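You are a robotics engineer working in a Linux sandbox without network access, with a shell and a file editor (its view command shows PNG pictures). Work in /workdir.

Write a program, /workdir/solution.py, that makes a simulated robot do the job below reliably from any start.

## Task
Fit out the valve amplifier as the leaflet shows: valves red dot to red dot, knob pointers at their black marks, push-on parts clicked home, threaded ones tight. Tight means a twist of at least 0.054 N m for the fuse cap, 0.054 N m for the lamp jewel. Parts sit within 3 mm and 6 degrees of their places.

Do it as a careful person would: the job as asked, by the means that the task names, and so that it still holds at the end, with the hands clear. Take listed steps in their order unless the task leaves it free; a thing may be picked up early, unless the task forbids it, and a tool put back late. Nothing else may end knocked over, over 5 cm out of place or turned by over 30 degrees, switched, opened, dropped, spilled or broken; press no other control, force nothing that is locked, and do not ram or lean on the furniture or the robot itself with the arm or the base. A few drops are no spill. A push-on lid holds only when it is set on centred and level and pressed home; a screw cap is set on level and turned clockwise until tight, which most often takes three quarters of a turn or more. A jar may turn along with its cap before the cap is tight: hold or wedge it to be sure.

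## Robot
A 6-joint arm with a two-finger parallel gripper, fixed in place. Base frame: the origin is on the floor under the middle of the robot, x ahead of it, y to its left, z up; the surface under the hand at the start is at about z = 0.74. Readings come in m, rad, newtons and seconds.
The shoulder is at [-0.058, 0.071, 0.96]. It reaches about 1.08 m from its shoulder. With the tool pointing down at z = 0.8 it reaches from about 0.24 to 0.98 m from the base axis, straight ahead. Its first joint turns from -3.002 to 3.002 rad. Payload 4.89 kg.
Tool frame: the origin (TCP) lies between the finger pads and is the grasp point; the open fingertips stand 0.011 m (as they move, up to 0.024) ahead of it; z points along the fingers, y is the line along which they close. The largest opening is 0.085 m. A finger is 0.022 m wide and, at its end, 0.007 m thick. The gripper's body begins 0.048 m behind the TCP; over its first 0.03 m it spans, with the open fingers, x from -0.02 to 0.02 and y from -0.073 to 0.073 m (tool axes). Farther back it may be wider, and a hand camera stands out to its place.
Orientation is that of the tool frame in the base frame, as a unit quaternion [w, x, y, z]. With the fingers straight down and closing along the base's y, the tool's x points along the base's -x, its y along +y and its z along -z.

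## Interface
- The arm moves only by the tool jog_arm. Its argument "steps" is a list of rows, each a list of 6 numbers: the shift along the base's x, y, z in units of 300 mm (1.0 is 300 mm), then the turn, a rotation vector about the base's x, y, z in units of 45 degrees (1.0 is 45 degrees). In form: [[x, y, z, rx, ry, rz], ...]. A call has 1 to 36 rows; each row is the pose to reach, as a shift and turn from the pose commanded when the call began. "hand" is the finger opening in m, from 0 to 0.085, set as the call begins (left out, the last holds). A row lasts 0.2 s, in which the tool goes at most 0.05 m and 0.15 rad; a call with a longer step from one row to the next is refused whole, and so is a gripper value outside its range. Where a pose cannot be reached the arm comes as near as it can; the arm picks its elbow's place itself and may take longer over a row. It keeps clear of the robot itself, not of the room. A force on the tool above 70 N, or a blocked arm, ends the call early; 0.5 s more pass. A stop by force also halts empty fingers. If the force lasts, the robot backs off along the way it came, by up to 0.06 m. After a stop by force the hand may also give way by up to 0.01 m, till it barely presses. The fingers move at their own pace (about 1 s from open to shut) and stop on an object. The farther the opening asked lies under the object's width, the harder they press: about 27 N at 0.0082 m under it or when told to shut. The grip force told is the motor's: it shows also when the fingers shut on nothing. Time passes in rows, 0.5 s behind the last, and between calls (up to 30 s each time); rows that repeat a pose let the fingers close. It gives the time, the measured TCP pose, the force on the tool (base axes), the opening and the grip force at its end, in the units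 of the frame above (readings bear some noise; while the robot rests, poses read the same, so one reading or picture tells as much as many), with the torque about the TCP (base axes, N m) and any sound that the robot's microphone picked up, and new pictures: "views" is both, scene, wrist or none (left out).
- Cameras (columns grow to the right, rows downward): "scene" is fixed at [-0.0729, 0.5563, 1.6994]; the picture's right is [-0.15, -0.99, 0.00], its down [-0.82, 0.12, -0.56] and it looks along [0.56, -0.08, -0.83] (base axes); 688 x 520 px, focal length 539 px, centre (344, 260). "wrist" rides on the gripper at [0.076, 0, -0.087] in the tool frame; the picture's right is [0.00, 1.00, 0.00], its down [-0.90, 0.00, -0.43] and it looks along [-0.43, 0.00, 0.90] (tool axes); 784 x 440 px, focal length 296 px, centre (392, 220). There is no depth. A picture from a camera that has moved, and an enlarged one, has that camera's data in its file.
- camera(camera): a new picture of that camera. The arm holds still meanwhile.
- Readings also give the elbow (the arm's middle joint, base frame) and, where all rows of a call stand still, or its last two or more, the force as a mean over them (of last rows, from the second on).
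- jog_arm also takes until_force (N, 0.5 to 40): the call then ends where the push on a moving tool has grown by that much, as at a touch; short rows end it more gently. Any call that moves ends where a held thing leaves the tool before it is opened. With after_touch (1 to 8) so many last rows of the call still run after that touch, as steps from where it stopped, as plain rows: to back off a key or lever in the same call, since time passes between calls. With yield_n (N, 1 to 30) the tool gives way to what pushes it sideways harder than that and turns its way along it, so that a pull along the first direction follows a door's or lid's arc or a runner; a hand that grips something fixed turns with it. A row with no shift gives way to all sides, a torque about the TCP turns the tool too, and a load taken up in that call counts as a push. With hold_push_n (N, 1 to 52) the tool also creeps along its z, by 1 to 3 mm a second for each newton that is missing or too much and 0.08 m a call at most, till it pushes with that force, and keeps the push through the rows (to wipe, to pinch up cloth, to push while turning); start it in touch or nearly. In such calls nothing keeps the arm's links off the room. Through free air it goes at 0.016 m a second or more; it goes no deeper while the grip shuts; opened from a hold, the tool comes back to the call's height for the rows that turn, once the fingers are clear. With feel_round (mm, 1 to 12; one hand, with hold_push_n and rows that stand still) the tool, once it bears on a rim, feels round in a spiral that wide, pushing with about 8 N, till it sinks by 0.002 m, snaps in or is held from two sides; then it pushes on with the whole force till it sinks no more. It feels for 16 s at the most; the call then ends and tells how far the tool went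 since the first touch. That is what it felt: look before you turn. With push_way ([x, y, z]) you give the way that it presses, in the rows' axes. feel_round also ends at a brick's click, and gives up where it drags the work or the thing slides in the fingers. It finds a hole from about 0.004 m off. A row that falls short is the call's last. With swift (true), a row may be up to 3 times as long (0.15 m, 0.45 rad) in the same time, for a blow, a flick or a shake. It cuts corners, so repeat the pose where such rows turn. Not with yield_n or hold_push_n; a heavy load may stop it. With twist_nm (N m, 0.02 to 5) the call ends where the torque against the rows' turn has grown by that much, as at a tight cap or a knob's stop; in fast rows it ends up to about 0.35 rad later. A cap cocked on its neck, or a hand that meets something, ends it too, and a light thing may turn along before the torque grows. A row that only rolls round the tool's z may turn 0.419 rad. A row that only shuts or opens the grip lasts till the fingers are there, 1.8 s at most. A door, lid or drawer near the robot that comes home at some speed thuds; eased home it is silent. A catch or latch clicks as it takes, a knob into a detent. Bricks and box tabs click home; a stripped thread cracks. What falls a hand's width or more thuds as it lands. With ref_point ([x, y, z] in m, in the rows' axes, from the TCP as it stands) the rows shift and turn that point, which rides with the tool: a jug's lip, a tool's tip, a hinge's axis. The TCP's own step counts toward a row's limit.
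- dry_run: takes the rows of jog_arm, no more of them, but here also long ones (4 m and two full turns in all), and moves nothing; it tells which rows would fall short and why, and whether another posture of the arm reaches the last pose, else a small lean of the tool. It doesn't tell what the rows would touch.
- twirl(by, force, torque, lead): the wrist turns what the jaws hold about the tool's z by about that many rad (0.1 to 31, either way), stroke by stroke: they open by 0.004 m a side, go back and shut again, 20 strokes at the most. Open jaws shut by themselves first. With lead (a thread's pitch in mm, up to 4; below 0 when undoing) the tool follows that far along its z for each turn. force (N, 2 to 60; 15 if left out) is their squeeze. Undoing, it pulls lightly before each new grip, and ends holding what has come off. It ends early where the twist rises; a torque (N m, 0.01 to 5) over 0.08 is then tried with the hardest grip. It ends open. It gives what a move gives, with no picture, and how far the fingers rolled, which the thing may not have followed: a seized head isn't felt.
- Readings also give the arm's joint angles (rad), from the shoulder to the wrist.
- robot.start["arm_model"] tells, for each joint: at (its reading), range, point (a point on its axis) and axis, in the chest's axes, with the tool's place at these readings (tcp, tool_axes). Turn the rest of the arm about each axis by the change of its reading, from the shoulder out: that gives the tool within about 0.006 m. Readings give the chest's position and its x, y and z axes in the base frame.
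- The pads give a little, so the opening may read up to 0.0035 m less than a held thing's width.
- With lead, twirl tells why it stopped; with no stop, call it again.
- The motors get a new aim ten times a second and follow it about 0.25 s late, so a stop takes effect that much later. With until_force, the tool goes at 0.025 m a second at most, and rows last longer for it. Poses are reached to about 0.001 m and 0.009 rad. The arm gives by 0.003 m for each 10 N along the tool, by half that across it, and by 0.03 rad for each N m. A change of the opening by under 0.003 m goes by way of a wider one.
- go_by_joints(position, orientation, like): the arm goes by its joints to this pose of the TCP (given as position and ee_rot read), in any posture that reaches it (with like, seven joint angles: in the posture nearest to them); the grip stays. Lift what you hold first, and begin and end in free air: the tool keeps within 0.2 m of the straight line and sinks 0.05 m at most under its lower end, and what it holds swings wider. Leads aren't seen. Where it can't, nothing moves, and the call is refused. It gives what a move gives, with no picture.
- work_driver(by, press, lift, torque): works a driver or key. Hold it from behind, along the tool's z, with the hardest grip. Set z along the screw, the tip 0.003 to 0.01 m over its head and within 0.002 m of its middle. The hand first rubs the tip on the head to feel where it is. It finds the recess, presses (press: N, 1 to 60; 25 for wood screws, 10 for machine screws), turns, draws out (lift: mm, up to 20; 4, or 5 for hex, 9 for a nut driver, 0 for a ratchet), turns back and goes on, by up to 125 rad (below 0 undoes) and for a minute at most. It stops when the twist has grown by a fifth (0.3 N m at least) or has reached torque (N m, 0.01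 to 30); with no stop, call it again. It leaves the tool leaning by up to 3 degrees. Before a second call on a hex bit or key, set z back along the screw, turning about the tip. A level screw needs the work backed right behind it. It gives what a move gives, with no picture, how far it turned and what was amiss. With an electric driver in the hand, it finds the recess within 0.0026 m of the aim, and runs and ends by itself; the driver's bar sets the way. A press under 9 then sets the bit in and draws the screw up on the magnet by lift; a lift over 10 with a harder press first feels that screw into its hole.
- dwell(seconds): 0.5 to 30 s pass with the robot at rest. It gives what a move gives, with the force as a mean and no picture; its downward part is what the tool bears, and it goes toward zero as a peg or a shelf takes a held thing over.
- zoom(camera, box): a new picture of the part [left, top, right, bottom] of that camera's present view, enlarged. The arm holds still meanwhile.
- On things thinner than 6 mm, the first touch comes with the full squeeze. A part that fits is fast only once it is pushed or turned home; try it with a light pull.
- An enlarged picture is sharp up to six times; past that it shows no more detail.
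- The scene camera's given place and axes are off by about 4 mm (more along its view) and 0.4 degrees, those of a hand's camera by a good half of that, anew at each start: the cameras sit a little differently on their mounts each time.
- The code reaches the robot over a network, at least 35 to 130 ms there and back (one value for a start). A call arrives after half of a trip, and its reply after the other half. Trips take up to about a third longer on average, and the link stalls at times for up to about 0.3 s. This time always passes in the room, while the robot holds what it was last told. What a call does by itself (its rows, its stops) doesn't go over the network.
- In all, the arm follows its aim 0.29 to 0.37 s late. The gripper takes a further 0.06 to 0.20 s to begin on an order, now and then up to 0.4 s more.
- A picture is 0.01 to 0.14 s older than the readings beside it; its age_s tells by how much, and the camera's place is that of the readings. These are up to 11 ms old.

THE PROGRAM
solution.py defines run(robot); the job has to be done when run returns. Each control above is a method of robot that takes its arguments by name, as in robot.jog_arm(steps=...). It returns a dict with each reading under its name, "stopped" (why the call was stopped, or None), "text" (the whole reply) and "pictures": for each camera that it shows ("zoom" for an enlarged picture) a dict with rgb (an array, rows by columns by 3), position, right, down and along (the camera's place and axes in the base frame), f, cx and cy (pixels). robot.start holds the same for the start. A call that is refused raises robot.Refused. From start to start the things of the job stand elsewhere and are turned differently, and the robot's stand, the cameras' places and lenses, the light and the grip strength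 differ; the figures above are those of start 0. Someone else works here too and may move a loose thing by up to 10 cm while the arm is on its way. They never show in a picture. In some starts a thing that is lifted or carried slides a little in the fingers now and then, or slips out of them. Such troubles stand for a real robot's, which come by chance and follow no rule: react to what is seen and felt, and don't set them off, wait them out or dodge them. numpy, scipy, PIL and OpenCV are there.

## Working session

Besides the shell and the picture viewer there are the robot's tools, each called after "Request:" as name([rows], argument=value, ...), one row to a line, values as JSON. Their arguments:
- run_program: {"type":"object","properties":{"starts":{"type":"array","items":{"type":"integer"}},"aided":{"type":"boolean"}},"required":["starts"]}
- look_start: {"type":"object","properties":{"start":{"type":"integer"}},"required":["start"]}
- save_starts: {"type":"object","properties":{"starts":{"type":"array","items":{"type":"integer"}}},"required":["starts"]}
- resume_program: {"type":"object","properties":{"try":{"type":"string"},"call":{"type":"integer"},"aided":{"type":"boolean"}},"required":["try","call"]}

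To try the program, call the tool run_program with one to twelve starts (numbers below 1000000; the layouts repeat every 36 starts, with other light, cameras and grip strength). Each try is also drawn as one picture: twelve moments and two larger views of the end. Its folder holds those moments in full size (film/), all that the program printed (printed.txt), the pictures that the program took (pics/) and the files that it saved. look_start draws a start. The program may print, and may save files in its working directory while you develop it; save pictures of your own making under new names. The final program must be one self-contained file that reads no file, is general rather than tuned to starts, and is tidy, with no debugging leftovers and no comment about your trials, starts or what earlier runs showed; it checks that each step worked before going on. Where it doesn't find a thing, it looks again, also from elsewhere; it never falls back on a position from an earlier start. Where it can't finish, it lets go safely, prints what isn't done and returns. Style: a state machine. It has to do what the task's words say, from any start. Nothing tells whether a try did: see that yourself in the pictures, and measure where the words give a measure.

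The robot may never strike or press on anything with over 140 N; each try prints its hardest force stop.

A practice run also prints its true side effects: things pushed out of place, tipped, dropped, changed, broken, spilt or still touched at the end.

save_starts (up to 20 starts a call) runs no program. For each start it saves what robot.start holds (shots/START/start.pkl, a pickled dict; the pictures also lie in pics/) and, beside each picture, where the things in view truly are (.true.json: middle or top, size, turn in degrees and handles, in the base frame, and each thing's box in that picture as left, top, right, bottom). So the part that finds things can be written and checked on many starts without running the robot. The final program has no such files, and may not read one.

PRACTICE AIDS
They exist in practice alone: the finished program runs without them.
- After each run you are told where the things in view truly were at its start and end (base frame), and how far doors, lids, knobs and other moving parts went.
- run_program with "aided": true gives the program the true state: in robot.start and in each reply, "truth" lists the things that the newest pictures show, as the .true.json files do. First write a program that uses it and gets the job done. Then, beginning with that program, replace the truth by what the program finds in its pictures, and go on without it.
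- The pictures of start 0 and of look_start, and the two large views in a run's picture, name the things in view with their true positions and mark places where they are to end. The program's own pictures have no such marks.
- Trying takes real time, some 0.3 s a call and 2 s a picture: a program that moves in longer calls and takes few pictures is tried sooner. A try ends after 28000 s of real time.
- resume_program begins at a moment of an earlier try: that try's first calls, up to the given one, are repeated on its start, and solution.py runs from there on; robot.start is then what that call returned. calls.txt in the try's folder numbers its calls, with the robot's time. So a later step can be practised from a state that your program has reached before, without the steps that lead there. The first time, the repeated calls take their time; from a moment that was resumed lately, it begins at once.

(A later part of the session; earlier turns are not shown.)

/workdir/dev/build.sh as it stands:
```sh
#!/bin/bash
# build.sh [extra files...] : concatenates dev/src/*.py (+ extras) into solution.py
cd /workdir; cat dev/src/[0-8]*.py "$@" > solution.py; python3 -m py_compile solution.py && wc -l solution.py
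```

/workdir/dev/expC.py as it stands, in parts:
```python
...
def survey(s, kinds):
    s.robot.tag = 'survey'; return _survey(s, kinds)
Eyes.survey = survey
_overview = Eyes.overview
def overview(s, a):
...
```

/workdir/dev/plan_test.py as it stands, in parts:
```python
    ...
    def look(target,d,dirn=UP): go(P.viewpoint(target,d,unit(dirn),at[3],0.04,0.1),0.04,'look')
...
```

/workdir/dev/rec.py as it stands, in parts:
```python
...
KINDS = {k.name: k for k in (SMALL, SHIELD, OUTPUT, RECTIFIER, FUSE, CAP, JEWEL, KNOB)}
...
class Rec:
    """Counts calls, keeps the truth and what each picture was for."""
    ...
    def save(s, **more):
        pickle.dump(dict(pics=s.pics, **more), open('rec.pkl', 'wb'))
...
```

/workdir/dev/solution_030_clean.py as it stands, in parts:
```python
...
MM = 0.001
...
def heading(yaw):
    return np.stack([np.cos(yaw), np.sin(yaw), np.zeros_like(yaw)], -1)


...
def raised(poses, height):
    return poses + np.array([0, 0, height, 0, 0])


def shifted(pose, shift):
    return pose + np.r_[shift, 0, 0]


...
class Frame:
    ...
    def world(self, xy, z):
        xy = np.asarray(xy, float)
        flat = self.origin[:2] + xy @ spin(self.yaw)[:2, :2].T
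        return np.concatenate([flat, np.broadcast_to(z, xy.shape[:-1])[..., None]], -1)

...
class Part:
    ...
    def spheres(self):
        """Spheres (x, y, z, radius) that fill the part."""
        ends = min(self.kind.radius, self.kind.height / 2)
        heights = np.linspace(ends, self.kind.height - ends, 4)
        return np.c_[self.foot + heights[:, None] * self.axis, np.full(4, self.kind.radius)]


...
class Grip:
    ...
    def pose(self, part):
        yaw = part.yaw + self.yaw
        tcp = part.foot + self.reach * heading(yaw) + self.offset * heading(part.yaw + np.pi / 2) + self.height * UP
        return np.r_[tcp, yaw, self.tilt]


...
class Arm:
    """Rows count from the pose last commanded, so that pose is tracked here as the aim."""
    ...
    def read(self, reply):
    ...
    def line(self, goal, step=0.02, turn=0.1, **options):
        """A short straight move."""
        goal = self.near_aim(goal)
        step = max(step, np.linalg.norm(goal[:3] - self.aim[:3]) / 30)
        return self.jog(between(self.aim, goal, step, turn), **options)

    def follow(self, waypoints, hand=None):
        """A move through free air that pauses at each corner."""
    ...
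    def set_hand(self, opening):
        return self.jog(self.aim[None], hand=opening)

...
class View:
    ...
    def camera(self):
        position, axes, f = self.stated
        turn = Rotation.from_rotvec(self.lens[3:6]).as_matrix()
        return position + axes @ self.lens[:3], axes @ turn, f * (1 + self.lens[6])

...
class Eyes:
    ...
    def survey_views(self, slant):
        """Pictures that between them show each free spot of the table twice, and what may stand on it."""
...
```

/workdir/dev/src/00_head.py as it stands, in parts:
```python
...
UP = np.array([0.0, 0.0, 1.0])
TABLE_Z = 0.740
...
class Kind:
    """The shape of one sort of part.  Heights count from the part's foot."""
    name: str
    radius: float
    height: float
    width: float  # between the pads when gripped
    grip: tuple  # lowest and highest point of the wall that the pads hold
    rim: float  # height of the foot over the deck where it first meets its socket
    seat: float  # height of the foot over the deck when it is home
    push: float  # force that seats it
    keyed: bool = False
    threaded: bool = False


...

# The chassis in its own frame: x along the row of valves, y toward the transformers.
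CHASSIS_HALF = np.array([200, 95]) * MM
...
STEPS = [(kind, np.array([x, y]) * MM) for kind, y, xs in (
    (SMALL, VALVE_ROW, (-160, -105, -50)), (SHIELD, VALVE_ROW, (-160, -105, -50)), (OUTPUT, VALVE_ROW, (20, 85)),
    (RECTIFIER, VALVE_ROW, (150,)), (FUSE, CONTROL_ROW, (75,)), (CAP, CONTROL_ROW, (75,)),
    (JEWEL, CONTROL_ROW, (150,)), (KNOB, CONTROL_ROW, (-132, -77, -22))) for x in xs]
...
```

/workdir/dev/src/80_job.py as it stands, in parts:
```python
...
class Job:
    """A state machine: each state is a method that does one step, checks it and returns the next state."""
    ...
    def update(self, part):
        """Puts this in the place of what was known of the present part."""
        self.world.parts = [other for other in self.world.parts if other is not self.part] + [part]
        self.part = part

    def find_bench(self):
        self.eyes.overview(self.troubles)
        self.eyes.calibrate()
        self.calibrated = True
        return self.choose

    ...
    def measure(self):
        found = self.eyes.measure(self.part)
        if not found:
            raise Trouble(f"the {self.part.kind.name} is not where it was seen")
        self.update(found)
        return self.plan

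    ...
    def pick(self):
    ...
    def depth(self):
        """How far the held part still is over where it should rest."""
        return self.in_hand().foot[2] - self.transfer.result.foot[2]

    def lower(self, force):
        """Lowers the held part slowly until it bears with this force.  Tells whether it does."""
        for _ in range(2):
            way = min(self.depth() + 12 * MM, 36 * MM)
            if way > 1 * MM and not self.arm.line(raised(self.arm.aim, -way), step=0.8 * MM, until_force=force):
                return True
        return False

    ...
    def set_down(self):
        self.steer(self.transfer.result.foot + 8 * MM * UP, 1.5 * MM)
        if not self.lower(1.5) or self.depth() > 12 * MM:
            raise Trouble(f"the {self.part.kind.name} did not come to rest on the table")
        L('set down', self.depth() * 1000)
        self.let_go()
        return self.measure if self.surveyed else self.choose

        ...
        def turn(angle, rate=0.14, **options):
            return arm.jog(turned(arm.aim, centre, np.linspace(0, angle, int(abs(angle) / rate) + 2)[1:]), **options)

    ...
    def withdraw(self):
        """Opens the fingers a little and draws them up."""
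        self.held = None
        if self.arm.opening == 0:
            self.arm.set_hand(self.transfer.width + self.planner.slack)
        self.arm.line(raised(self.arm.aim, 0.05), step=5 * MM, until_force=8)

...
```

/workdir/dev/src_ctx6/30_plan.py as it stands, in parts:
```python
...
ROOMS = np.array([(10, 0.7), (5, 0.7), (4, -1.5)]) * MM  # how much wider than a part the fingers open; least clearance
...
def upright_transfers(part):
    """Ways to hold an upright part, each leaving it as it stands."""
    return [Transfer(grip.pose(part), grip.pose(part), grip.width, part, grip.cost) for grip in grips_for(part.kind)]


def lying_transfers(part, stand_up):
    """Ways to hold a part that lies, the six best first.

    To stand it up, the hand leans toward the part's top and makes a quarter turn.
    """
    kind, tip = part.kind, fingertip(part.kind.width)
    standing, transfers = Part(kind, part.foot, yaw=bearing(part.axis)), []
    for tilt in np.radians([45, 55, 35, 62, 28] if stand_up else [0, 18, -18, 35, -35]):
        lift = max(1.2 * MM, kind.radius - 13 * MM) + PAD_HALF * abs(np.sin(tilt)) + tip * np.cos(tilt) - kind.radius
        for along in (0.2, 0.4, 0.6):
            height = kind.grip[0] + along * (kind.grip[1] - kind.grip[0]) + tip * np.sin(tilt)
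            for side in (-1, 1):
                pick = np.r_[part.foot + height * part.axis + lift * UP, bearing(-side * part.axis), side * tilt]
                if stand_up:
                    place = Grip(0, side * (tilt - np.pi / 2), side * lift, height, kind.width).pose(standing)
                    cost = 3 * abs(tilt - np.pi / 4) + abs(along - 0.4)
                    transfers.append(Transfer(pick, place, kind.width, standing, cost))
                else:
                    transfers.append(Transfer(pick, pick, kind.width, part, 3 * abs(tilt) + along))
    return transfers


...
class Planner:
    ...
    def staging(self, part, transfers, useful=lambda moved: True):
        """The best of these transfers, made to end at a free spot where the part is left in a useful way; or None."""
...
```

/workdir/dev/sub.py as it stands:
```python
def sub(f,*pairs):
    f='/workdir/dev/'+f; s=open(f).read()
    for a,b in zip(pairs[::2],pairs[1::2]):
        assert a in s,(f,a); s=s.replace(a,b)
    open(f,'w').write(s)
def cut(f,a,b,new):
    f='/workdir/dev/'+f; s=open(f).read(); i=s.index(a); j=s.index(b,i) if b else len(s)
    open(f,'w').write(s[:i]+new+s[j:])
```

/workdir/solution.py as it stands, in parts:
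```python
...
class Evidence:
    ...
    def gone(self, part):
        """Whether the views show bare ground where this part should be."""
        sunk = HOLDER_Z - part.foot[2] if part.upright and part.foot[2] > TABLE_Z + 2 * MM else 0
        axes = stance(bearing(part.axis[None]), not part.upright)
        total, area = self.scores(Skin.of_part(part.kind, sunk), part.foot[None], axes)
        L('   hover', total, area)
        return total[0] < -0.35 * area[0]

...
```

View /workdir/view/a.png

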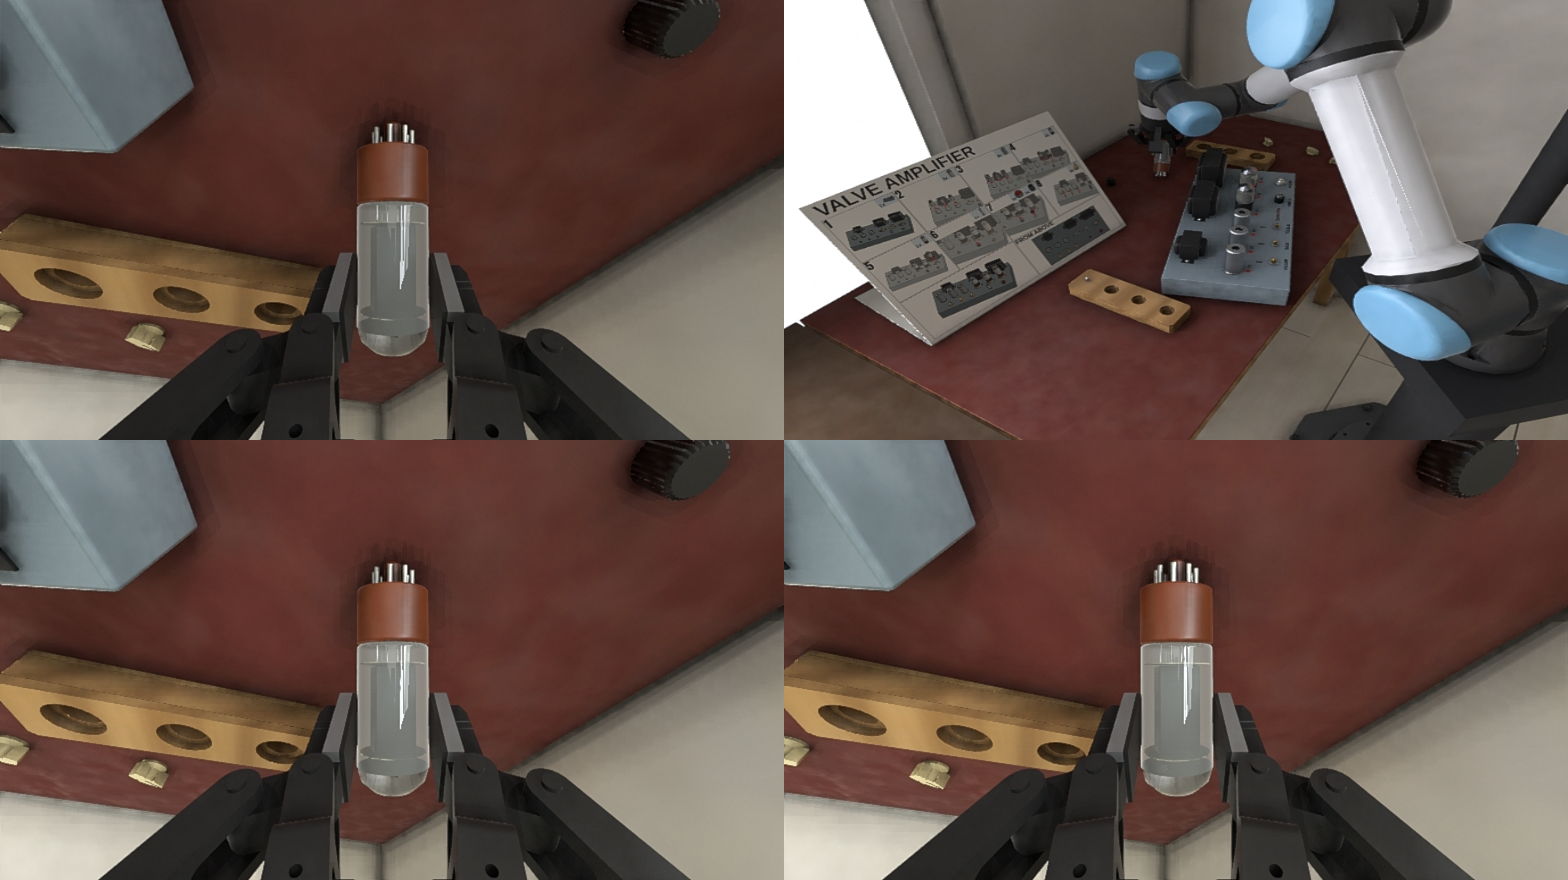

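```bash
cd /workdir; cat > dev/expG.py <<'E'

def L(*a): pass
class K0(Kinematics):
    def __init__(s): s.shoulder = np.array([0.06, 0, 0.96]); s.barred = []
def run(robot):
    arm = Arm(robot, K0()); arm.opening = 0
    def mean(tag, n=60):
        F, T = [], []
        for _ in range(n):
            arm.read(robot.dwell(seconds=0.5)); F.append(arm.force); T.append(arm.torque)
        print(tag, arm.pose.round(4), arm.width, 'F', np.mean(F, 0).round(3), 'T', np.mean(T, 0).round(4), 'T about y', (np.mean(T, 0) @ arm.axes[:, 1]).round(4))
    robot.camera(camera='wrist')
    arm.line(raised(arm.aim, 50 * MM), step=4 * MM, hold=2, until_force=25)
    robot.camera(camera='wrist')
    mean('held')
    robot.camera(camera='wrist')
    for _ in range(3):
        arm.line(raised(arm.aim, -30 * MM), step=1 * MM, until_force=1.5)
        if arm.stopped: break
    print('down', arm.pose.round(4))
    arm.set_hand(0.045); arm.line(raised(arm.aim, 50 * MM), step=4 * MM, hold=2)
    mean('empty')
    robot.camera(camera='wrist')
E
dev/build.sh dev/expG.py
```

```text
1796 solution.py
```

Request:
resume_program(try="030_start740", call=253)

```text
start 740: the program ran to its end; ended at 728 s after 128 calls; force stops 0; side effects: none; picture: runs/032_start740/film.png
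truly, at the start (base frame, m): amplifier chassis middle [0.272, -0.375, 0.805], turned -113.0 degrees; small valve middle [0.489, -0.137, 0.766], turned 93.0 degrees; valve shield middle [0.573, -0.103, 0.769], turned 99.0 degrees; small valve middle [0.477, -0.206, 0.779], turned -175.0 degrees; valve shield middle [0.49, -0.022, 0.769], turned 82.0 degrees; small valve middle [0.542, -0.196, 0.766], turned -76.0 degrees; valve shield middle [0.401, -0.102, 0.769], turned -67.0 degrees; output valve middle [0.182, -0.7, 0.788], turned -158.0 degrees; output valve middle [0.231, -0.738, 0.788], turned -83.0 degrees; rectifier valve middle [-0.008, -0.561, 0.756], turned -137.0 degrees; pointer knob middle [-0.008, -0.685, 0.748], turned 27.0 degrees; pointer knob middle [0.072, -0.76, 0.748], turned -176.0 degrees; pointer knob middle [-0.034, -0.63, 0.748], turned -63.0 degrees; fuse cap middle [0.456, -0.631, 0.751], turned 164.0 degrees; lamp jewel middle [0.194, -0.847, 0.749], turned 61.0 degrees; valve holder middle [0.182, -0.7, 0.753], turned -128.0 degrees
truly, at the end (base frame, m): amplifier chassis middle [0.272, -0.375, 0.805], turned -113.0 degrees; valve shield middle [0.284, -0.326, 0.831], turned 33.0 degrees; valve shield middle [0.306, -0.275, 0.831], turned -91.0 degrees; valve shield middle [0.327, -0.224, 0.831], turned -19.0 degrees; output valve middle [0.257, -0.39, 0.841], turned -113.0 degrees; output valve middle [0.232, -0.45, 0.841], turned -112.0 degrees; rectifier valve middle [-0.018, -0.556, 0.756], turned -138.0 degrees; pointer knob middle [-0.008, -0.685, 0.748], turned 27.0 degrees; pointer knob middle [0.072, -0.76, 0.748], turned -176.0 degrees; pointer knob middle [-0.034, -0.63, 0.748], turned -63.0 degrees; fuse cap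 middle [0.456, -0.631, 0.751], turned 164.0 degrees; lamp jewel middle [0.194, -0.847, 0.749], turned 61.0 degrees; valve holder middle [0.182, -0.7, 0.753], turned -128.0 degrees
held [-0.012  -0.5568  0.8172 -3.9871  0.3255] 0.0306 F [-0.005  0.056 -0.124] T [-0.0047 -0.0093  0.0028] T about y 0.0097
down [-0.012  -0.5568  0.8172 -3.9871  0.3255]
empty [-0.012  -0.5573  0.8665 -3.9871  0.3255] 0.0447 F [-0.018 -0.002  0.035] T [ 0.0002 -0.0033  0.0038] T about y 0.0021
```

```bash
cd /workdir; python3 - <<'E'
import cv2,numpy as np,glob
fs=sorted(glob.glob('/workdir/runs/032_start740/pics/*.png'),key=lambda f:int(f.split('/')[-1].split('_')[0]))[-4:]
print(fs)
ims=[cv2.resize(cv2.imread(f),(784,440)) for f in fs]
cv2.imwrite('/workdir/view/a.png',np.vstack([np.hstack(ims[:2]),np.hstack(ims[2:])]))
E
```

```text
['/workdir/runs/032_start740/pics/295_wrist.png', '/workdir/runs/032_start740/pics/297_wrist.png', '/workdir/runs/032_start740/pics/360_wrist.png', '/workdir/runs/032_start740/pics/426_wrist.png']
```

View /workdir/view/a.png

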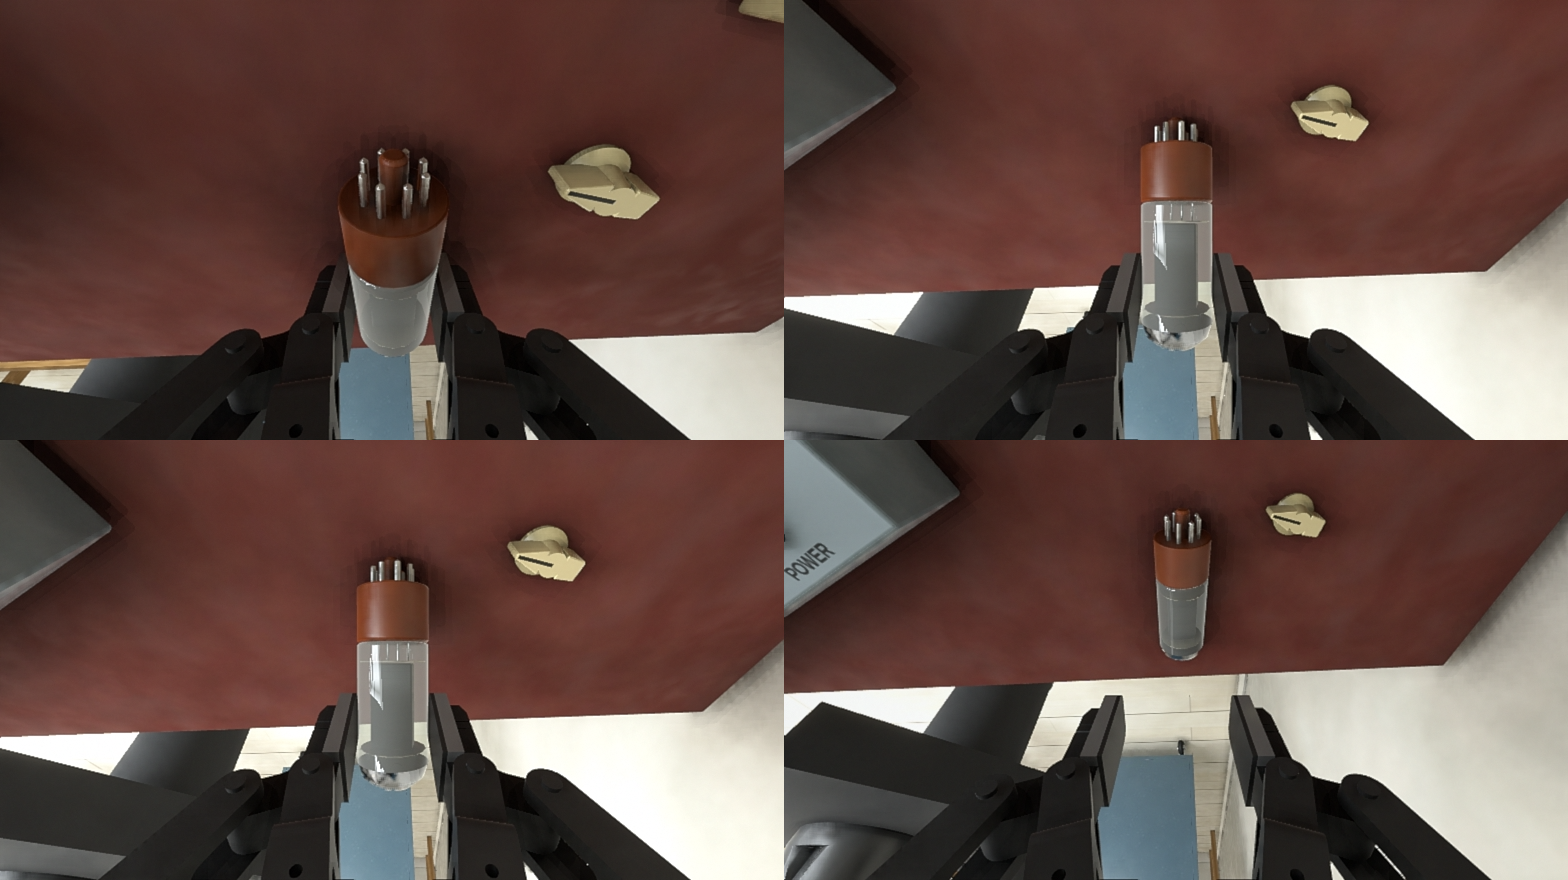

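```bash
cd /workdir; cp dev/solution_030_clean.py solution.py; python3 - <<'E'
import glob,re
for f in sorted(glob.glob('runs/0[12]*/log.txt')):
    if f<'runs/016': continue
    plan=None; out=[]
    ls=open(f).read().split('\n')
    for i,l in enumerate(ls):
        if l.startswith('plan'): plan=l
        if l.startswith('STATE pick'): name=l.split()[2]
        if l.startswith('gripped'): w=l.split(']')[1].split()[0]
        if l.startswith('set down') and name in('rectifier','small','output'):
            v=re.findall(r'\[.*?\]',plan); t0,t1=eval(v[0])[4],eval(v[1])[4]
            q=[x.split()[3][:4] for x in ls[i+1:i+3] if 'quality' in x]
            out.append(f"{name[:4]} {'up' if plan.split()[2]=='True' else 'flat'} {t0:.2f}>{t1:.2f} w{w} d{float(l.split()[2]):.1f} q{q[:1]}")
    if out: print(f[5:-8],' | '.join(out))
E
```

```text
016_start151 smal up -0.79>0.79 w0.0205 d-0.2 q['0.85'] | rect up 0.79>-0.79 w0.0316 d0.5 q['0.70']
016_start176 rect flat -0.00>0.00 w0.0312 d-0.1 q['0.84'] | rect up 0.49>-1.08 w0.0311 d0.3 q['0.69']
017_start181 rect up 0.79>-0.79 w0.031 d0.6 q['0.62']
017_start186 rect up -0.61>0.96 w0.0316 d-0.8 q['0.67']
017_start190 rect up 0.61>-0.96 w0.0316 d-0.1 q['0.75']
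017_start193 rect flat -0.00>0.00 w0.031 d0.5 q['0.76'] | rect up -0.79>0.79 w0.0312 d0.6 q['0.76']
020_start227 rect flat -0.00>0.00 w0.0311 d0.2 q['0.88'] | rect up -0.49>1.08 w0.0311 d0.9 q['0.73']
020_start231 rect up 0.79>-0.79 w0.0317 d-0.0 q['0.66']
020_start233 rect up -0.49>1.08 w0.0317 d0.8 q['0.71']
020_start251 rect up 0.61>-0.96 w0.0317 d0.2 q['0.70']
026_start236 rect flat 0.31>0.31 w0.0309 d-0.1 q['0.87'] | rect up 0.79>-0.79 w0.0312 d1.3 q['0.06'] | rect up 0.61>-0.96 w0.0315 d0.3 q['0.86']
026_start277 rect up -0.61>0.96 w0.0314 d-0.4 q['0.72']
026_start291 rect up 0.79>-0.79 w0.0318 d-0.2 q['0.75']
027_start286 rect up 0.79>-0.79 w0.031 d0.7 q['0.78']
027_start289 rect up 0.79>-0.79 w0.031 d-0.4 q['0.77']
027_start295 smal up -0.79>0.79 w0.021 d0.1 q['0.89'] | rect up 0.79>-0.79 w0.0316 d-0.0 q['0.19'] | rect flat -0.00>0.00 w0.0308 d0.2 q['0.89'] | rect up 0.79>-0.79 w0.0315 d0.7 q['0.73']
027_start299 rect flat -0.00>0.00 w0.031 d-0.1 q['0.78'] | rect up -0.79>0.79 w0.0314 d1.1 q['0.79']
027_start301 rect flat 0.31>0.31 w0.0312 d-0.4 q['0.81'] | rect up -0.79>0.79 w0.0313 d-0.2 q['0.78']
027_start320 rect flat -0.00>0.00 w0.0313 d-0.0 q['0.98'] | rect up 0.79>-0.79 w0.0312 d0.5 q['0.69']
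027_start323 rect up 0.61>-0.96 w0.0316 d-0.2 q['0.80']
```

```bash
cd /workdir/dev; cat > /tmp/e2.py <<'E'
import sys; sys.path.insert(0,'/workdir/dev')
from sub import *
sub('src/30_plan.py','''    """Ways to hold a part that lies, the six best first.

    To stand it up, the hand leans toward the part's top and makes a quarter turn.
    """''','''    """Ways to hold a part that lies, near its balance so that it does not swing; the six best first.

    To stand it up, the hand leans toward the part's top and makes a quarter turn.
    """''','''        for along in (0.2, 0.4, 0.6):
            height = kind.grip[0] + along * (kind.grip[1] - kind.grip[0]) + tip * np.sin(tilt)
''','''        for along in (0, 0.2, 0.45):
            height = kind.balance + along * (kind.grip[1] - kind.balance) + lift * np.tan(tilt)
''','''3 * abs(tilt - np.pi / 4) + abs(along - 0.4)''','''3 * abs(tilt - np.pi / 4) + 2 * along''',
'''3 * abs(tilt) + along))''','''3 * abs(tilt) + 2 * along))''')
cut('src/00_head.py','    rim: float','# The chassis in its own','''    balance: float  # height at which the pads hold it when it lies
    rim: float  # height of the foot over the deck where it first meets its socket
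    seat: float  # height of the foot over the deck when it is home
    push: float  # force that seats it
    keyed: bool = False
    threaded: bool = False


def kind_in_mm(name, radius, height, width, grip, balance, rim, seat, push, **flags):
    return Kind(name, radius * MM, height * MM, width * MM, (grip[0] * MM, grip[1] * MM), balance * MM, rim * MM,
                seat * MM, push, **flags)


SMALL = kind_in_mm("small valve", 10.5, 52, 21, (25, 42), 25, 23.6, 2.7, 14, keyed=True)
SHIELD = kind_in_mm("valve shield", 14.5, 58, 29, (28, 56), 30, 54, 4.7, 10)
OUTPUT = kind_in_mm("output valve", 16, 84, 28.4, (44, 70), 53, 14.7, 1.7, 12, keyed=True)
RECTIFIER = kind_in_mm("rectifier valve", 16, 102, 31, (58, 86), 53, 14.7, 1.7, 12, keyed=True)
FUSE = kind_in_mm("glass fuse", 3, 32, 6.3, (24, 32), 16, 21.5, 0.7, 4)
CAP = kind_in_mm("fuse cap", 9, 22, 17.5, (7, 22), 12, 32.7, 17.7, 4, threaded=True)
JEWEL = kind_in_mm("lamp jewel", 10, 17, 19.9, (3, 11), 7, 14, 8, 4, threaded=True)
KNOB = kind_in_mm("pointer knob", 17.5, 15, 12.2, (5, 15), 8, 13.5, 3.7, 8, keyed=True)

''')
sub('src/80_job.py','''        if not self.lower(1.5) or self.depth() > 12 * MM:
''','''        if not self.lower(1.5):
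''')
E
python3 /tmp/e2.py; cat plan_test.py; cat > expH.py <<'E'
def run(robot):
    rec = Rec(robot); job = Job(rec); world, arm, eyes, planner = job.world, job.arm, job.eyes, job.planner
    rng = np.random.default_rng(int(abs(robot.start['position'][0]) * 1e4))
    def truth():
        return {(t['name'], tuple(t['centre'])): t for t in rec.truth if t['name'] in KINDS}
    try:
        job.find_bench(); rec.tag = 'survey0'
        eyes.survey([k for k, _ in STEPS]); job.surveyed = True
        order = [p for k in (KNOB, SHIELD, FUSE, CAP, JEWEL) for p in world.parts if p.kind is k]
        dropped = []
        for part in order:
            try:
                rec.tag = 'work'; job.part = part; job.measure(); part = job.part
                planner.slack, planner.margin = ROOMS[0]
                job.transfer = planner.staging(part, upright_transfers(part))
                if not job.transfer: L('no staging', part.kind.name); continue
                job.pick()
                h = rng.uniform(0.06, 0.11); way = heading(rng.uniform(0, 6.28))
                goal = raised(job.transfer.place, h)
                route = planner.route(arm.aim, shifted(goal, -0.05 * way), job.transfer.width, (part,), job.held.spheres())
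                if not route: way = 0 * way; route = planner.route(arm.aim, goal, job.transfer.width, (part,), job.held.spheres())
                arm.follow(route)
                arm.line(shifted(goal, 0.04 * way), step=rng.uniform(0.02, 0.04), hand=job.transfer.width + 0.01)
                job.held = None; job.update(job.transfer.result)
                rec.tag = 'dropped'; eyes.look(job.part.foot, 0.3, 0.15)
                ts = [t for t in truth().values() if t['name'] == part.kind.name]
                t = min(ts, key=lambda t: np.linalg.norm((np.array(t['centre']) - job.part.foot)[:2])) if ts else None
                L('DROP', part.kind.name, h, job.part.foot, t)
                print(part.kind.name[-6:], round(h * 1000), t and (round(t['tilt']), int(1000 * np.linalg.norm((np.array(t['centre']) - job.part.foot)[:2]))), end='; ')
                if t:
                    c = np.array(t['centre']); job.update(Part(part.kind, np.r_[c[:2], TABLE_Z]))
                    if t['tilt'] > 15:
                        for k in range(5):
                            rec.tag = 'close'; eyes.look(c, 0.2, 0.05, UP + 0.6 * (k > 0) * heading(np.radians(t['yaw']) + k * np.pi / 2))
            except (Trouble, robot.Refused) as e:
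                L('TROUBLE', e); print('trouble', e); job.withdraw()
        rec.tag = 'survey1'; eyes.survey_views(0.12)
    except Exception:
        L(traceback.format_exc()); print(traceback.format_exc()[-300:])
    rec.save(lens=job.eyes.lens, chassis=world.chassis and (world.chassis.origin, world.chassis.yaw), table=world.table and (world.table.origin, world.table.yaw, world.table_half), base=world.kinematics.shoulder)
E
python3 - <<'E'
s=open('/workdir/dev/expC.py').read()
open('/workdir/dev/expH0.py','w').write(s[s.index('_overview = '):s.index('def run(')])
E
cd ..; dev/build.sh dev/rec.py dev/expH0.py dev/expH.py; (cd dev; timeout 500 python3 plan_test.py 20 31 7 13 2>&1 | tail -12 | cut -c1-400)
```

```text
from layout import *
import time
def load_of(part,pose):
    s=part.spheres(); return np.c_[(s[:,:3]-pose[:3])@tool_axes(pose),s[:,3]]
for s in map(int,sys.argv[1:]):
    w=world(s%36); P=Planner(w); out=[]; t0=time.time(); rng=np.random.default_rng(s)
    if s>=36:
        w.table.origin=w.table.origin+rng.normal(0,0.003,3)*(1,1,0); w.table_half=w.table_half+rng.normal(0,0.003,2)
        for p in [p for p in w.parts if p.foot[2]<0.742 or not p.upright]:
            if rng.uniform()<0.35:
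                for _ in range(50):
                    q=replace(p,foot=p.foot+heading(rng.uniform(0,7))*rng.uniform(0.04,0.1),yaw=p.yaw+rng.normal(0,0.4))
                    if p.kind in VALVES and rng.uniform()<0.3: q=replace(q,foot=np.r_[q.foot[:2],0.74+p.kind.radius],axis=heading(rng.uniform(0,7)))
                    sp=q.spheres()
                    if w.gap(sp[:,:3],sp[:,3],(p,)).min()>0.018 and np.all(abs(w.table.local(sp[:,:3]))<w.table_half-0.03): p.foot,p.yaw,p.axis=q.foot,q.yaw,q.axis; break
    at=P.viewpoint(w.chassis.origin,0.4,UP,0,0.04,0.1); minc=1
    def go(goal,opening,what,skip=(),load=None):
        global at,minc
        if goal is None: out.append('NOVIEW:'+what); return
        t=time.time(); r=P.route(at,goal,opening,skip,load)
        if r is None: out.append('NOROUTE:'+what)
        else:
            c=w.path_clearance([w.kinematics.unwound(at)[0],*r],opening,skip,load)
            if c<0.003: out.append('tight:%s:%.1f'%(what,c*1000))
        if time.time()-t>2: out.append('slow:%s:%.0f'%(what,time.time()-t))
        at=goal
    def look(target,d,dirn=UP): go(P.viewpoint(target,d,unit(dirn),at[3],0.04,0.1),0.04,'look')
    for kind,xy in STEPS:
        fitted=Part(kind,w.chassis.world(xy,DECK_Z+kind.seat),UP,w.chassis.yaw,True)
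        look(w.chassis.world((-0.005,-0.03),DECK_Z),0.3,UP+0.25*heading(w.chassis.yaw-np.pi/2))
        c=[p for p in w.parts if p.kind is kind and not p.fitted]
        tag=kind.name.split()[0][:2]+kind.name.split()[1][:1]
        if not c: out.append('('+tag+')'); w.parts.append(fitted); continue
        p=min(c,key=lambda part: (not part.upright, np.linalg.norm(part.foot - fitted.foot)+rng.uniform(0,0.2)*(s>=36)))
        for k in range(5):
            look(p.foot+p.axis*kind.height if p.upright else p.middle,0.2)
            t=P.next_transfer(p,fitted)
            if t is None: out.append(tag+':NOPLAN'+str((p.upright,p.foot.round(3).tolist(),w.table.local(p.foot).round(3).tolist()))); w.parts.remove(p); w.parts.append(fitted); break
            # rigid consistency
            a=(p.foot-t.pick[:3])@tool_axes(t.pick); b=(t.result.foot-t.place[:3])@tool_axes(t.place); assert abs(a-b).max()<1e-6,(a,b)
            assert abs(p.axis@tool_axes(t.pick)-t.result.axis@tool_axes(t.place)).max()<1e-6
            go(raised(t.pick,rise_for(p)),t.width+P.slack,'hover'+tag)
            go(raised(t.place,rise_for(t.result)),t.width,'carry'+tag,(p,),load_of(p,t.pick))
            if not t.result.fitted: out.append(tag+(':stage' if p.upright else ':stand' if t.result.upright else ':FLAT'))
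            elif t.pick[4] or t.width!=kind.width: out.append(tag+':%d'%round(np.degrees(t.pick[4]))+('L' if t.width!=kind.width else ''))
            was=p; w.parts.remove(p); p=t.result; w.parts.append(p)
            if p.fitted: break
            if not was.upright: p.yaw=rng.uniform(0,7)
        else: out.append('LOOP')
        if kind.keyed: look(fitted.foot+kind.height*UP,0.2)
    print(s,'%.0fs'%(time.time()-t0),' '.join(out),flush=True)
1862 solution.py
20 7s smv:8 vas:8 vas:8 rev:FLAT rev:stand (glf) (laj) pok:-24 pok:stage pok:-8 pok:-8
31 6s (glf) fuc:16 (laj)
7 8s smv:16 smv:stand vas:16 rev:stand (glf) pok:stage pok:-32
13 9s smv:8 vas:8 rev:stand (glf) pok:stage pok:16
```

Request:
run_program(starts=[2,4,10,24,26], aided=true)

```text
start 2: the program ran to its end; ended at 572 s after 268 calls; force stops 0; side effects: none; picture: runs/033_start2/film.png
truly, at the start (base frame, m): amplifier chassis middle [0.823, -0.051, 0.805], turned -174.0 degrees; small valve middle [0.568, 0.208, 0.779], turned -97.0 degrees; valve shield middle [0.653, 0.298, 0.769], turned 6.0 degrees; small valve middle [0.667, 0.192, 0.766], turned -148.0 degrees; valve shield middle [0.839, 0.458, 0.769], turned 152.0 degrees; small valve middle [0.73, 0.153, 0.766], turned -167.0 degrees; valve shield middle [0.615, 0.408, 0.769], turned -55.0 degrees; output valve middle [0.77, -0.223, 0.788], turned -121.0 degrees; output valve middle [0.858, -0.299, 0.782], turned 72.0 degrees; rectifier valve middle [0.708, -0.223, 0.797], turned -76.0 degrees; pointer knob middle [0.627, -0.253, 0.748], turned -135.0 degrees; pointer knob middle [0.63, -0.332, 0.748], turned 24.0 degrees; pointer knob middle [0.689, -0.369, 0.748], turned -82.0 degrees; fuse cap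 middle [0.867, -0.355, 0.751], turned 6.0 degrees; lamp jewel middle [0.514, -0.176, 0.749], turned 130.0 degrees; valve holder middle [0.627, 0.171, 0.753], turned -122.0 degrees
truly, at the end (base frame, m): amplifier chassis middle [0.823, -0.051, 0.805], turned -174.0 degrees; glass fuse middle [0.516, -0.304, 0.743], turned 125.0 degrees; small valve middle [0.568, 0.208, 0.779], turned -97.0 degrees; valve shield middle [0.61, 0.337, 0.769], turned 25.0 degrees; small valve middle [0.667, 0.192, 0.766], turned -148.0 degrees; valve shield middle [0.757, 0.328, 0.769], turned 171.0 degrees; small valve middle [0.73, 0.153, 0.766], turned -167.0 degrees; valve shield middle [0.605, 0.478, 0.769], turned -99.0 degrees; output valve middle [0.77, -0.223, 0.788], turned -121.0 degrees; output valve middle [0.858, -0.299, 0.782], turned 72.0 degrees; rectifier valve middle [0.708, -0.223, 0.797], turned -76.0 degrees; pointer knob middle [0.594, -0.42, 0.748], turned -101.0 degrees; pointer knob middle [0.65, -0.203, 0.748], turned -11.0 degrees; pointer knob middle [0.651, -0.355, 0.748], turned -138.0 degrees; fuse cap middle [0.837, -0.391, 0.751], turned -101.0 degrees; lamp jewel middle [0.609, -0.313, 0.748], turned 104.0 degrees
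r knob 84 (0, 15); r knob 73 (0, 110); r knob 69 (0, 37); shield 64 (0, 49); shield 76 (0, 32); shield 68 (0, 36); s fuse 97 (90, 59); se cap 63 (0, 49);  jewel 83 (138, 44);

start 4: the program ran to its end; ended at 613 s after 298 calls; force stops 0; side effects: none; picture: runs/033_start4/film.png
truly, at the start (base frame, m): amplifier chassis middle [0.679, -0.321, 0.805], turned -3.0 degrees; small valve middle [0.551, -0.065, 0.766], turned -131.0 degrees; valve shield middle [0.632, -0.145, 0.769], turned -89.0 degrees; small valve middle [0.615, -0.013, 0.766], turned -176.0 degrees; valve shield middle [0.596, 0.114, 0.769], turned -60.0 degrees; small valve middle [0.73, -0.048, 0.766], turned 22.0 degrees; valve shield middle [0.662, 0.225, 0.769], turned 156.0 degrees; output valve middle [0.652, -0.488, 0.788], turned -123.0 degrees; output valve middle [0.894, -0.476, 0.782], turned 24.0 degrees; rectifier valve middle [0.59, -0.484, 0.797], turned -78.0 degrees; pointer knob middle [0.498, -0.665, 0.748], turned 59.0 degrees; pointer knob middle [0.741, -0.584, 0.748], turned 143.0 degrees; pointer knob middle [0.856, -0.544, 0.748], turned -7.0 degrees; fuse cap middle [0.845, -0.602, 0.751], turned 14.0 degrees; lamp jewel middle [0.647, -0.581, 0.749], turned -151.0 degrees; valve holder middle [0.619, 0.026, 0.753], turned -96.0 degrees
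truly, at the end (base frame, m): amplifier chassis middle [0.679, -0.321, 0.805], turned -3.0 degrees; glass fuse middle [0.604, -0.156, 0.743], turned 130.0 degrees; small valve middle [0.551, -0.065, 0.766], turned -131.0 degrees; valve shield middle [0.678, -0.056, 0.754], turned 178.0 degrees; small valve middle [0.615, -0.013, 0.766], turned -176.0 degrees; valve shield middle [0.67, 0.128, 0.769], turned -79.0 degrees; small valve middle [0.73, -0.048, 0.766], turned 22.0 degrees; valve shield middle [0.741, 0.206, 0.769], turned 152.0 degrees; output valve middle [0.652, -0.488, 0.788], turned -123.0 degrees; output valve middle [0.894, -0.476, 0.782], turned 24.0 degrees; rectifier valve middle [0.59, -0.484, 0.797], turned -78.0 degrees; pointer knob middle [0.611, -0.588, 0.748], turned 80.0 degrees; pointer knob middle [0.582, 0.243, 0.748], turned -85.0 degrees; pointer knob middle [0.532, 0.112, 0.748], turned 125.0 degrees; fuse cap middle [0.756, -0.062, 0.749], turned -115.0 degrees; lamp jewel middle [0.491, -0.5, 0.749], turned 133.0 degrees
r knob 83 (114, 85); r knob 61 (0, 26); r knob 76 (114, 121); shield 92 (0, 45); shield 107 (90, 79); shield 65 (0, 43); s fuse 97 (90, 34); se cap 95 (88, 91);  jewel 81 (0, 146);

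start 10: the program ran to its end; ended at 518 s after 256 calls; force stops 0; side effects: none; picture: runs/033_start10/film.png
truly, at the start (base frame, m): amplifier chassis middle [0.541, -0.374, 0.805], turned -143.0 degrees; glass fuse middle [0.725, -0.143, 0.76], turned -129.0 degrees; small valve middle [0.611, -0.053, 0.779], turned -104.0 degrees; valve shield middle [0.834, -0.16, 0.769], turned 38.0 degrees; small valve middle [0.69, -0.115, 0.779], turned 14.0 degrees; valve shield middle [0.732, -0.011, 0.769], turned -128.0 degrees; small valve middle [0.73, -0.191, 0.766], turned -26.0 degrees; valve shield middle [0.806, -0.009, 0.769], turned -131.0 degrees; output valve middle [0.387, -0.587, 0.788], turned -164.0 degrees; output valve middle [0.432, -0.63, 0.788], turned -89.0 degrees; rectifier valve middle [0.206, -0.434, 0.756], turned -27.0 degrees; pointer knob middle [0.292, -0.614, 0.748], turned -81.0 degrees; pointer knob middle [0.187, -0.684, 0.748], turned -49.0 degrees; pointer knob middle [0.409, -0.726, 0.748], turned 0.0 degrees; fuse cap middle [0.282, -0.486, 0.751], turned 44.0 degrees; lamp jewel middle [0.423, -0.265, 0.749], turned 147.0 degrees
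truly, at the end (base frame, m): amplifier chassis middle [0.541, -0.374, 0.805], turned -143.0 degrees; small valve middle [0.611, -0.053, 0.779], turned -104.0 degrees; valve shield middle [0.835, -0.079, 0.769], turned 20.0 degrees; small valve middle [0.69, -0.116, 0.779], turned 14.0 degrees; valve shield middle [0.73, 0.012, 0.769], turned -130.0 degrees; small valve middle [0.73, -0.191, 0.766], turned -26.0 degrees; valve shield middle [0.539, -0.103, 0.769], turned -167.0 degrees; output valve middle [0.387, -0.587, 0.788], turned -164.0 degrees; output valve middle [0.432, -0.63, 0.788], turned -89.0 degrees; rectifier valve middle [0.206, -0.434, 0.756], turned -27.0 degrees; pointer knob middle [0.403, -0.662, 0.748], turned -128.0 degrees; pointer knob middle [0.261, -0.672, 0.748], turned 9.0 degrees; pointer knob middle [0.138, -0.506, 0.748], turned -27.0 degrees; fuse cap middle [0.2, -0.539, 0.749], turned 10.0 degrees; lamp jewel middle [0.389, -0.284, 0.749], turned 102.0 degrees; valve holder middle [0.387, -0.587, 0.753], turned -134.0 degrees
r knob 65 (0, 106); r knob 74 (0, 63); r knob 79 (0, 93); shield 75 (0, 39); shield 91 (0, 39); shield 90 (0, 42); s fuse 109 (90, 66); se cap 61 (88, 46);  jewel 77 (0, 117);

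start 24: the program ran to its end; ended at 598 s after 292 calls; force stops 0; side effects: none; picture: runs/033_start24/film.png
truly, at the start (base frame, m): amplifier chassis middle [0.619, 0.39, 0.805], turned 37.0 degrees; small valve middle [0.25, 0.522, 0.779], turned -20.0 degrees; valve shield middle [0.104, 0.596, 0.769], turned -127.0 degrees; small valve middle [0.359, 0.532, 0.766], turned -132.0 degrees; valve shield middle [0.155, 0.58, 0.769], turned 42.0 degrees; small valve middle [0.352, 0.699, 0.766], turned 158.0 degrees; valve shield middle [0.278, 0.695, 0.769], turned -74.0 degrees; output valve middle [0.706, 0.191, 0.788], turned -74.0 degrees; output valve middle [0.913, 0.407, 0.782], turned 100.0 degrees; rectifier valve middle [0.663, 0.147, 0.797], turned -29.0 degrees; pointer knob middle [0.698, 0.008, 0.748], turned -176.0 degrees; pointer knob middle [0.743, 0.043, 0.748], turned -114.0 degrees; pointer knob middle [0.829, 0.072, 0.748], turned 158.0 degrees; fuse cap middle [0.417, 0.251, 0.751], turned -41.0 degrees; lamp jewel middle [0.635, 0.069, 0.749], turned 82.0 degrees; valve holder middle [0.706, 0.191, 0.753], turned -44.0 degrees
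truly, at the end (base frame, m): amplifier chassis middle [0.619, 0.39, 0.805], turned 37.0 degrees; glass fuse middle [0.186, 0.769, 0.743], turned 95.0 degrees; small valve middle [0.25, 0.522, 0.779], turned -20.0 degrees; valve shield middle [0.086, 0.582, 0.769], turned -50.0 degrees; small valve middle [0.348, 0.539, 0.751], turned -91.0 degrees; valve shield middle [0.116, 0.719, 0.754], turned 51.0 degrees; small valve middle [0.352, 0.699, 0.766], turned 158.0 degrees; valve shield middle [0.219, 0.641, 0.769], turned -12.0 degrees; output valve middle [0.706, 0.191, 0.788], turned -74.0 degrees; output valve middle [0.913, 0.407, 0.782], turned 100.0 degrees; rectifier valve middle [0.663, 0.147, 0.797], turned -29.0 degrees; pointer knob middle [0.347, 0.43, 0.748], turned -4.0 degrees; pointer knob middle [0.765, 0.031, 0.748], turned 31.0 degrees; pointer knob middle [0.437, 0.569, 0.748], turned -38.0 degrees; fuse cap middle [0.404, 0.541, 0.749], turned 120.0 degrees; lamp jewel middle [0.82, 0.134, 0.749], turned 72.0 degrees
r knob 64 (0, 63); r knob 93 (114, 59); r knob 69 (0, 36); shield 86 (0, 47); shield 84 (90, 55); shield 92 (0, 41); s fuse 101 (90, 71); se cap 97 (88, 84);  jewel 65 (0, 2);

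start 26: the program ran to its end; ended at 622 s after 300 calls; force stops 0; side effects: none; picture: runs/033_start26/film.png
truly, at the start (base frame, m): amplifier chassis middle [0.619, 0.479, 0.805], turned -144.0 degrees; small valve middle [0.343, 0.61, 0.766], turned 22.0 degrees; valve shield middle [0.301, 0.822, 0.769], turned 175.0 degrees; small valve middle [0.418, 0.638, 0.766], turned 155.0 degrees; valve shield middle [0.5, 0.631, 0.769], turned 79.0 degrees; small valve middle [0.313, 0.771, 0.766], turned -139.0 degrees; valve shield middle [0.149, 0.647, 0.769], turned -173.0 degrees; output valve middle [0.694, 0.261, 0.788], turned -54.0 degrees; output valve middle [0.9, 0.349, 0.782], turned 26.0 degrees; rectifier valve middle [0.669, 0.204, 0.797], turned -9.0 degrees; pointer knob middle [0.849, 0.116, 0.748], turned -61.0 degrees; pointer knob middle [0.913, 0.272, 0.748], turned -141.0 degrees; pointer knob middle [0.897, 0.194, 0.748], turned 37.0 degrees; fuse cap middle [0.801, 0.179, 0.751], turned -93.0 degrees; lamp jewel middle [0.627, 0.112, 0.749], turned 118.0 degrees; valve holder middle [0.694, 0.261, 0.753], turned -24.0 degrees
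truly, at the end (base frame, m): amplifier chassis middle [0.619, 0.479, 0.805], turned -144.0 degrees; glass fuse middle [0.147, 0.692, 0.743], turned 84.0 degrees; small valve middle [0.343, 0.61, 0.766], turned 22.0 degrees; valve shield middle [0.226, 0.673, 0.767], turned -80.0 degrees; small valve middle [0.418, 0.638, 0.766], turned 155.0 degrees; valve shield middle [0.326, 0.497, 0.754], turned 59.0 degrees; small valve middle [0.313, 0.771, 0.766], turned -139.0 degrees; valve shield middle [0.149, 0.835, 0.754], turned 96.0 degrees; output valve middle [0.694, 0.261, 0.788], turned -54.0 degrees; output valve middle [0.9, 0.349, 0.782], turned 26.0 degrees; rectifier valve middle [0.669, 0.204, 0.797], turned -9.0 degrees; pointer knob middle [0.849, 0.116, 0.748], turned -61.0 degrees; pointer knob middle [0.773, 0.134, 0.748], turned 88.0 degrees; pointer knob middle [0.837, 0.082, 0.748], turned -118.0 degrees; fuse cap middle [0.724, 0.231, 0.749], turned -111.0 degrees; lamp jewel middle [0.451, 0.532, 0.748], turned -12.0 degrees
r knob 89 (0, 93); r knob 97 (114, 70); shield 107 (90, 10); shield 76 (0, 46); shield 89 (90, 132); s fuse 67 (90, 56); se cap 64 (88, 106);  jewel 86 (138, 46);
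```

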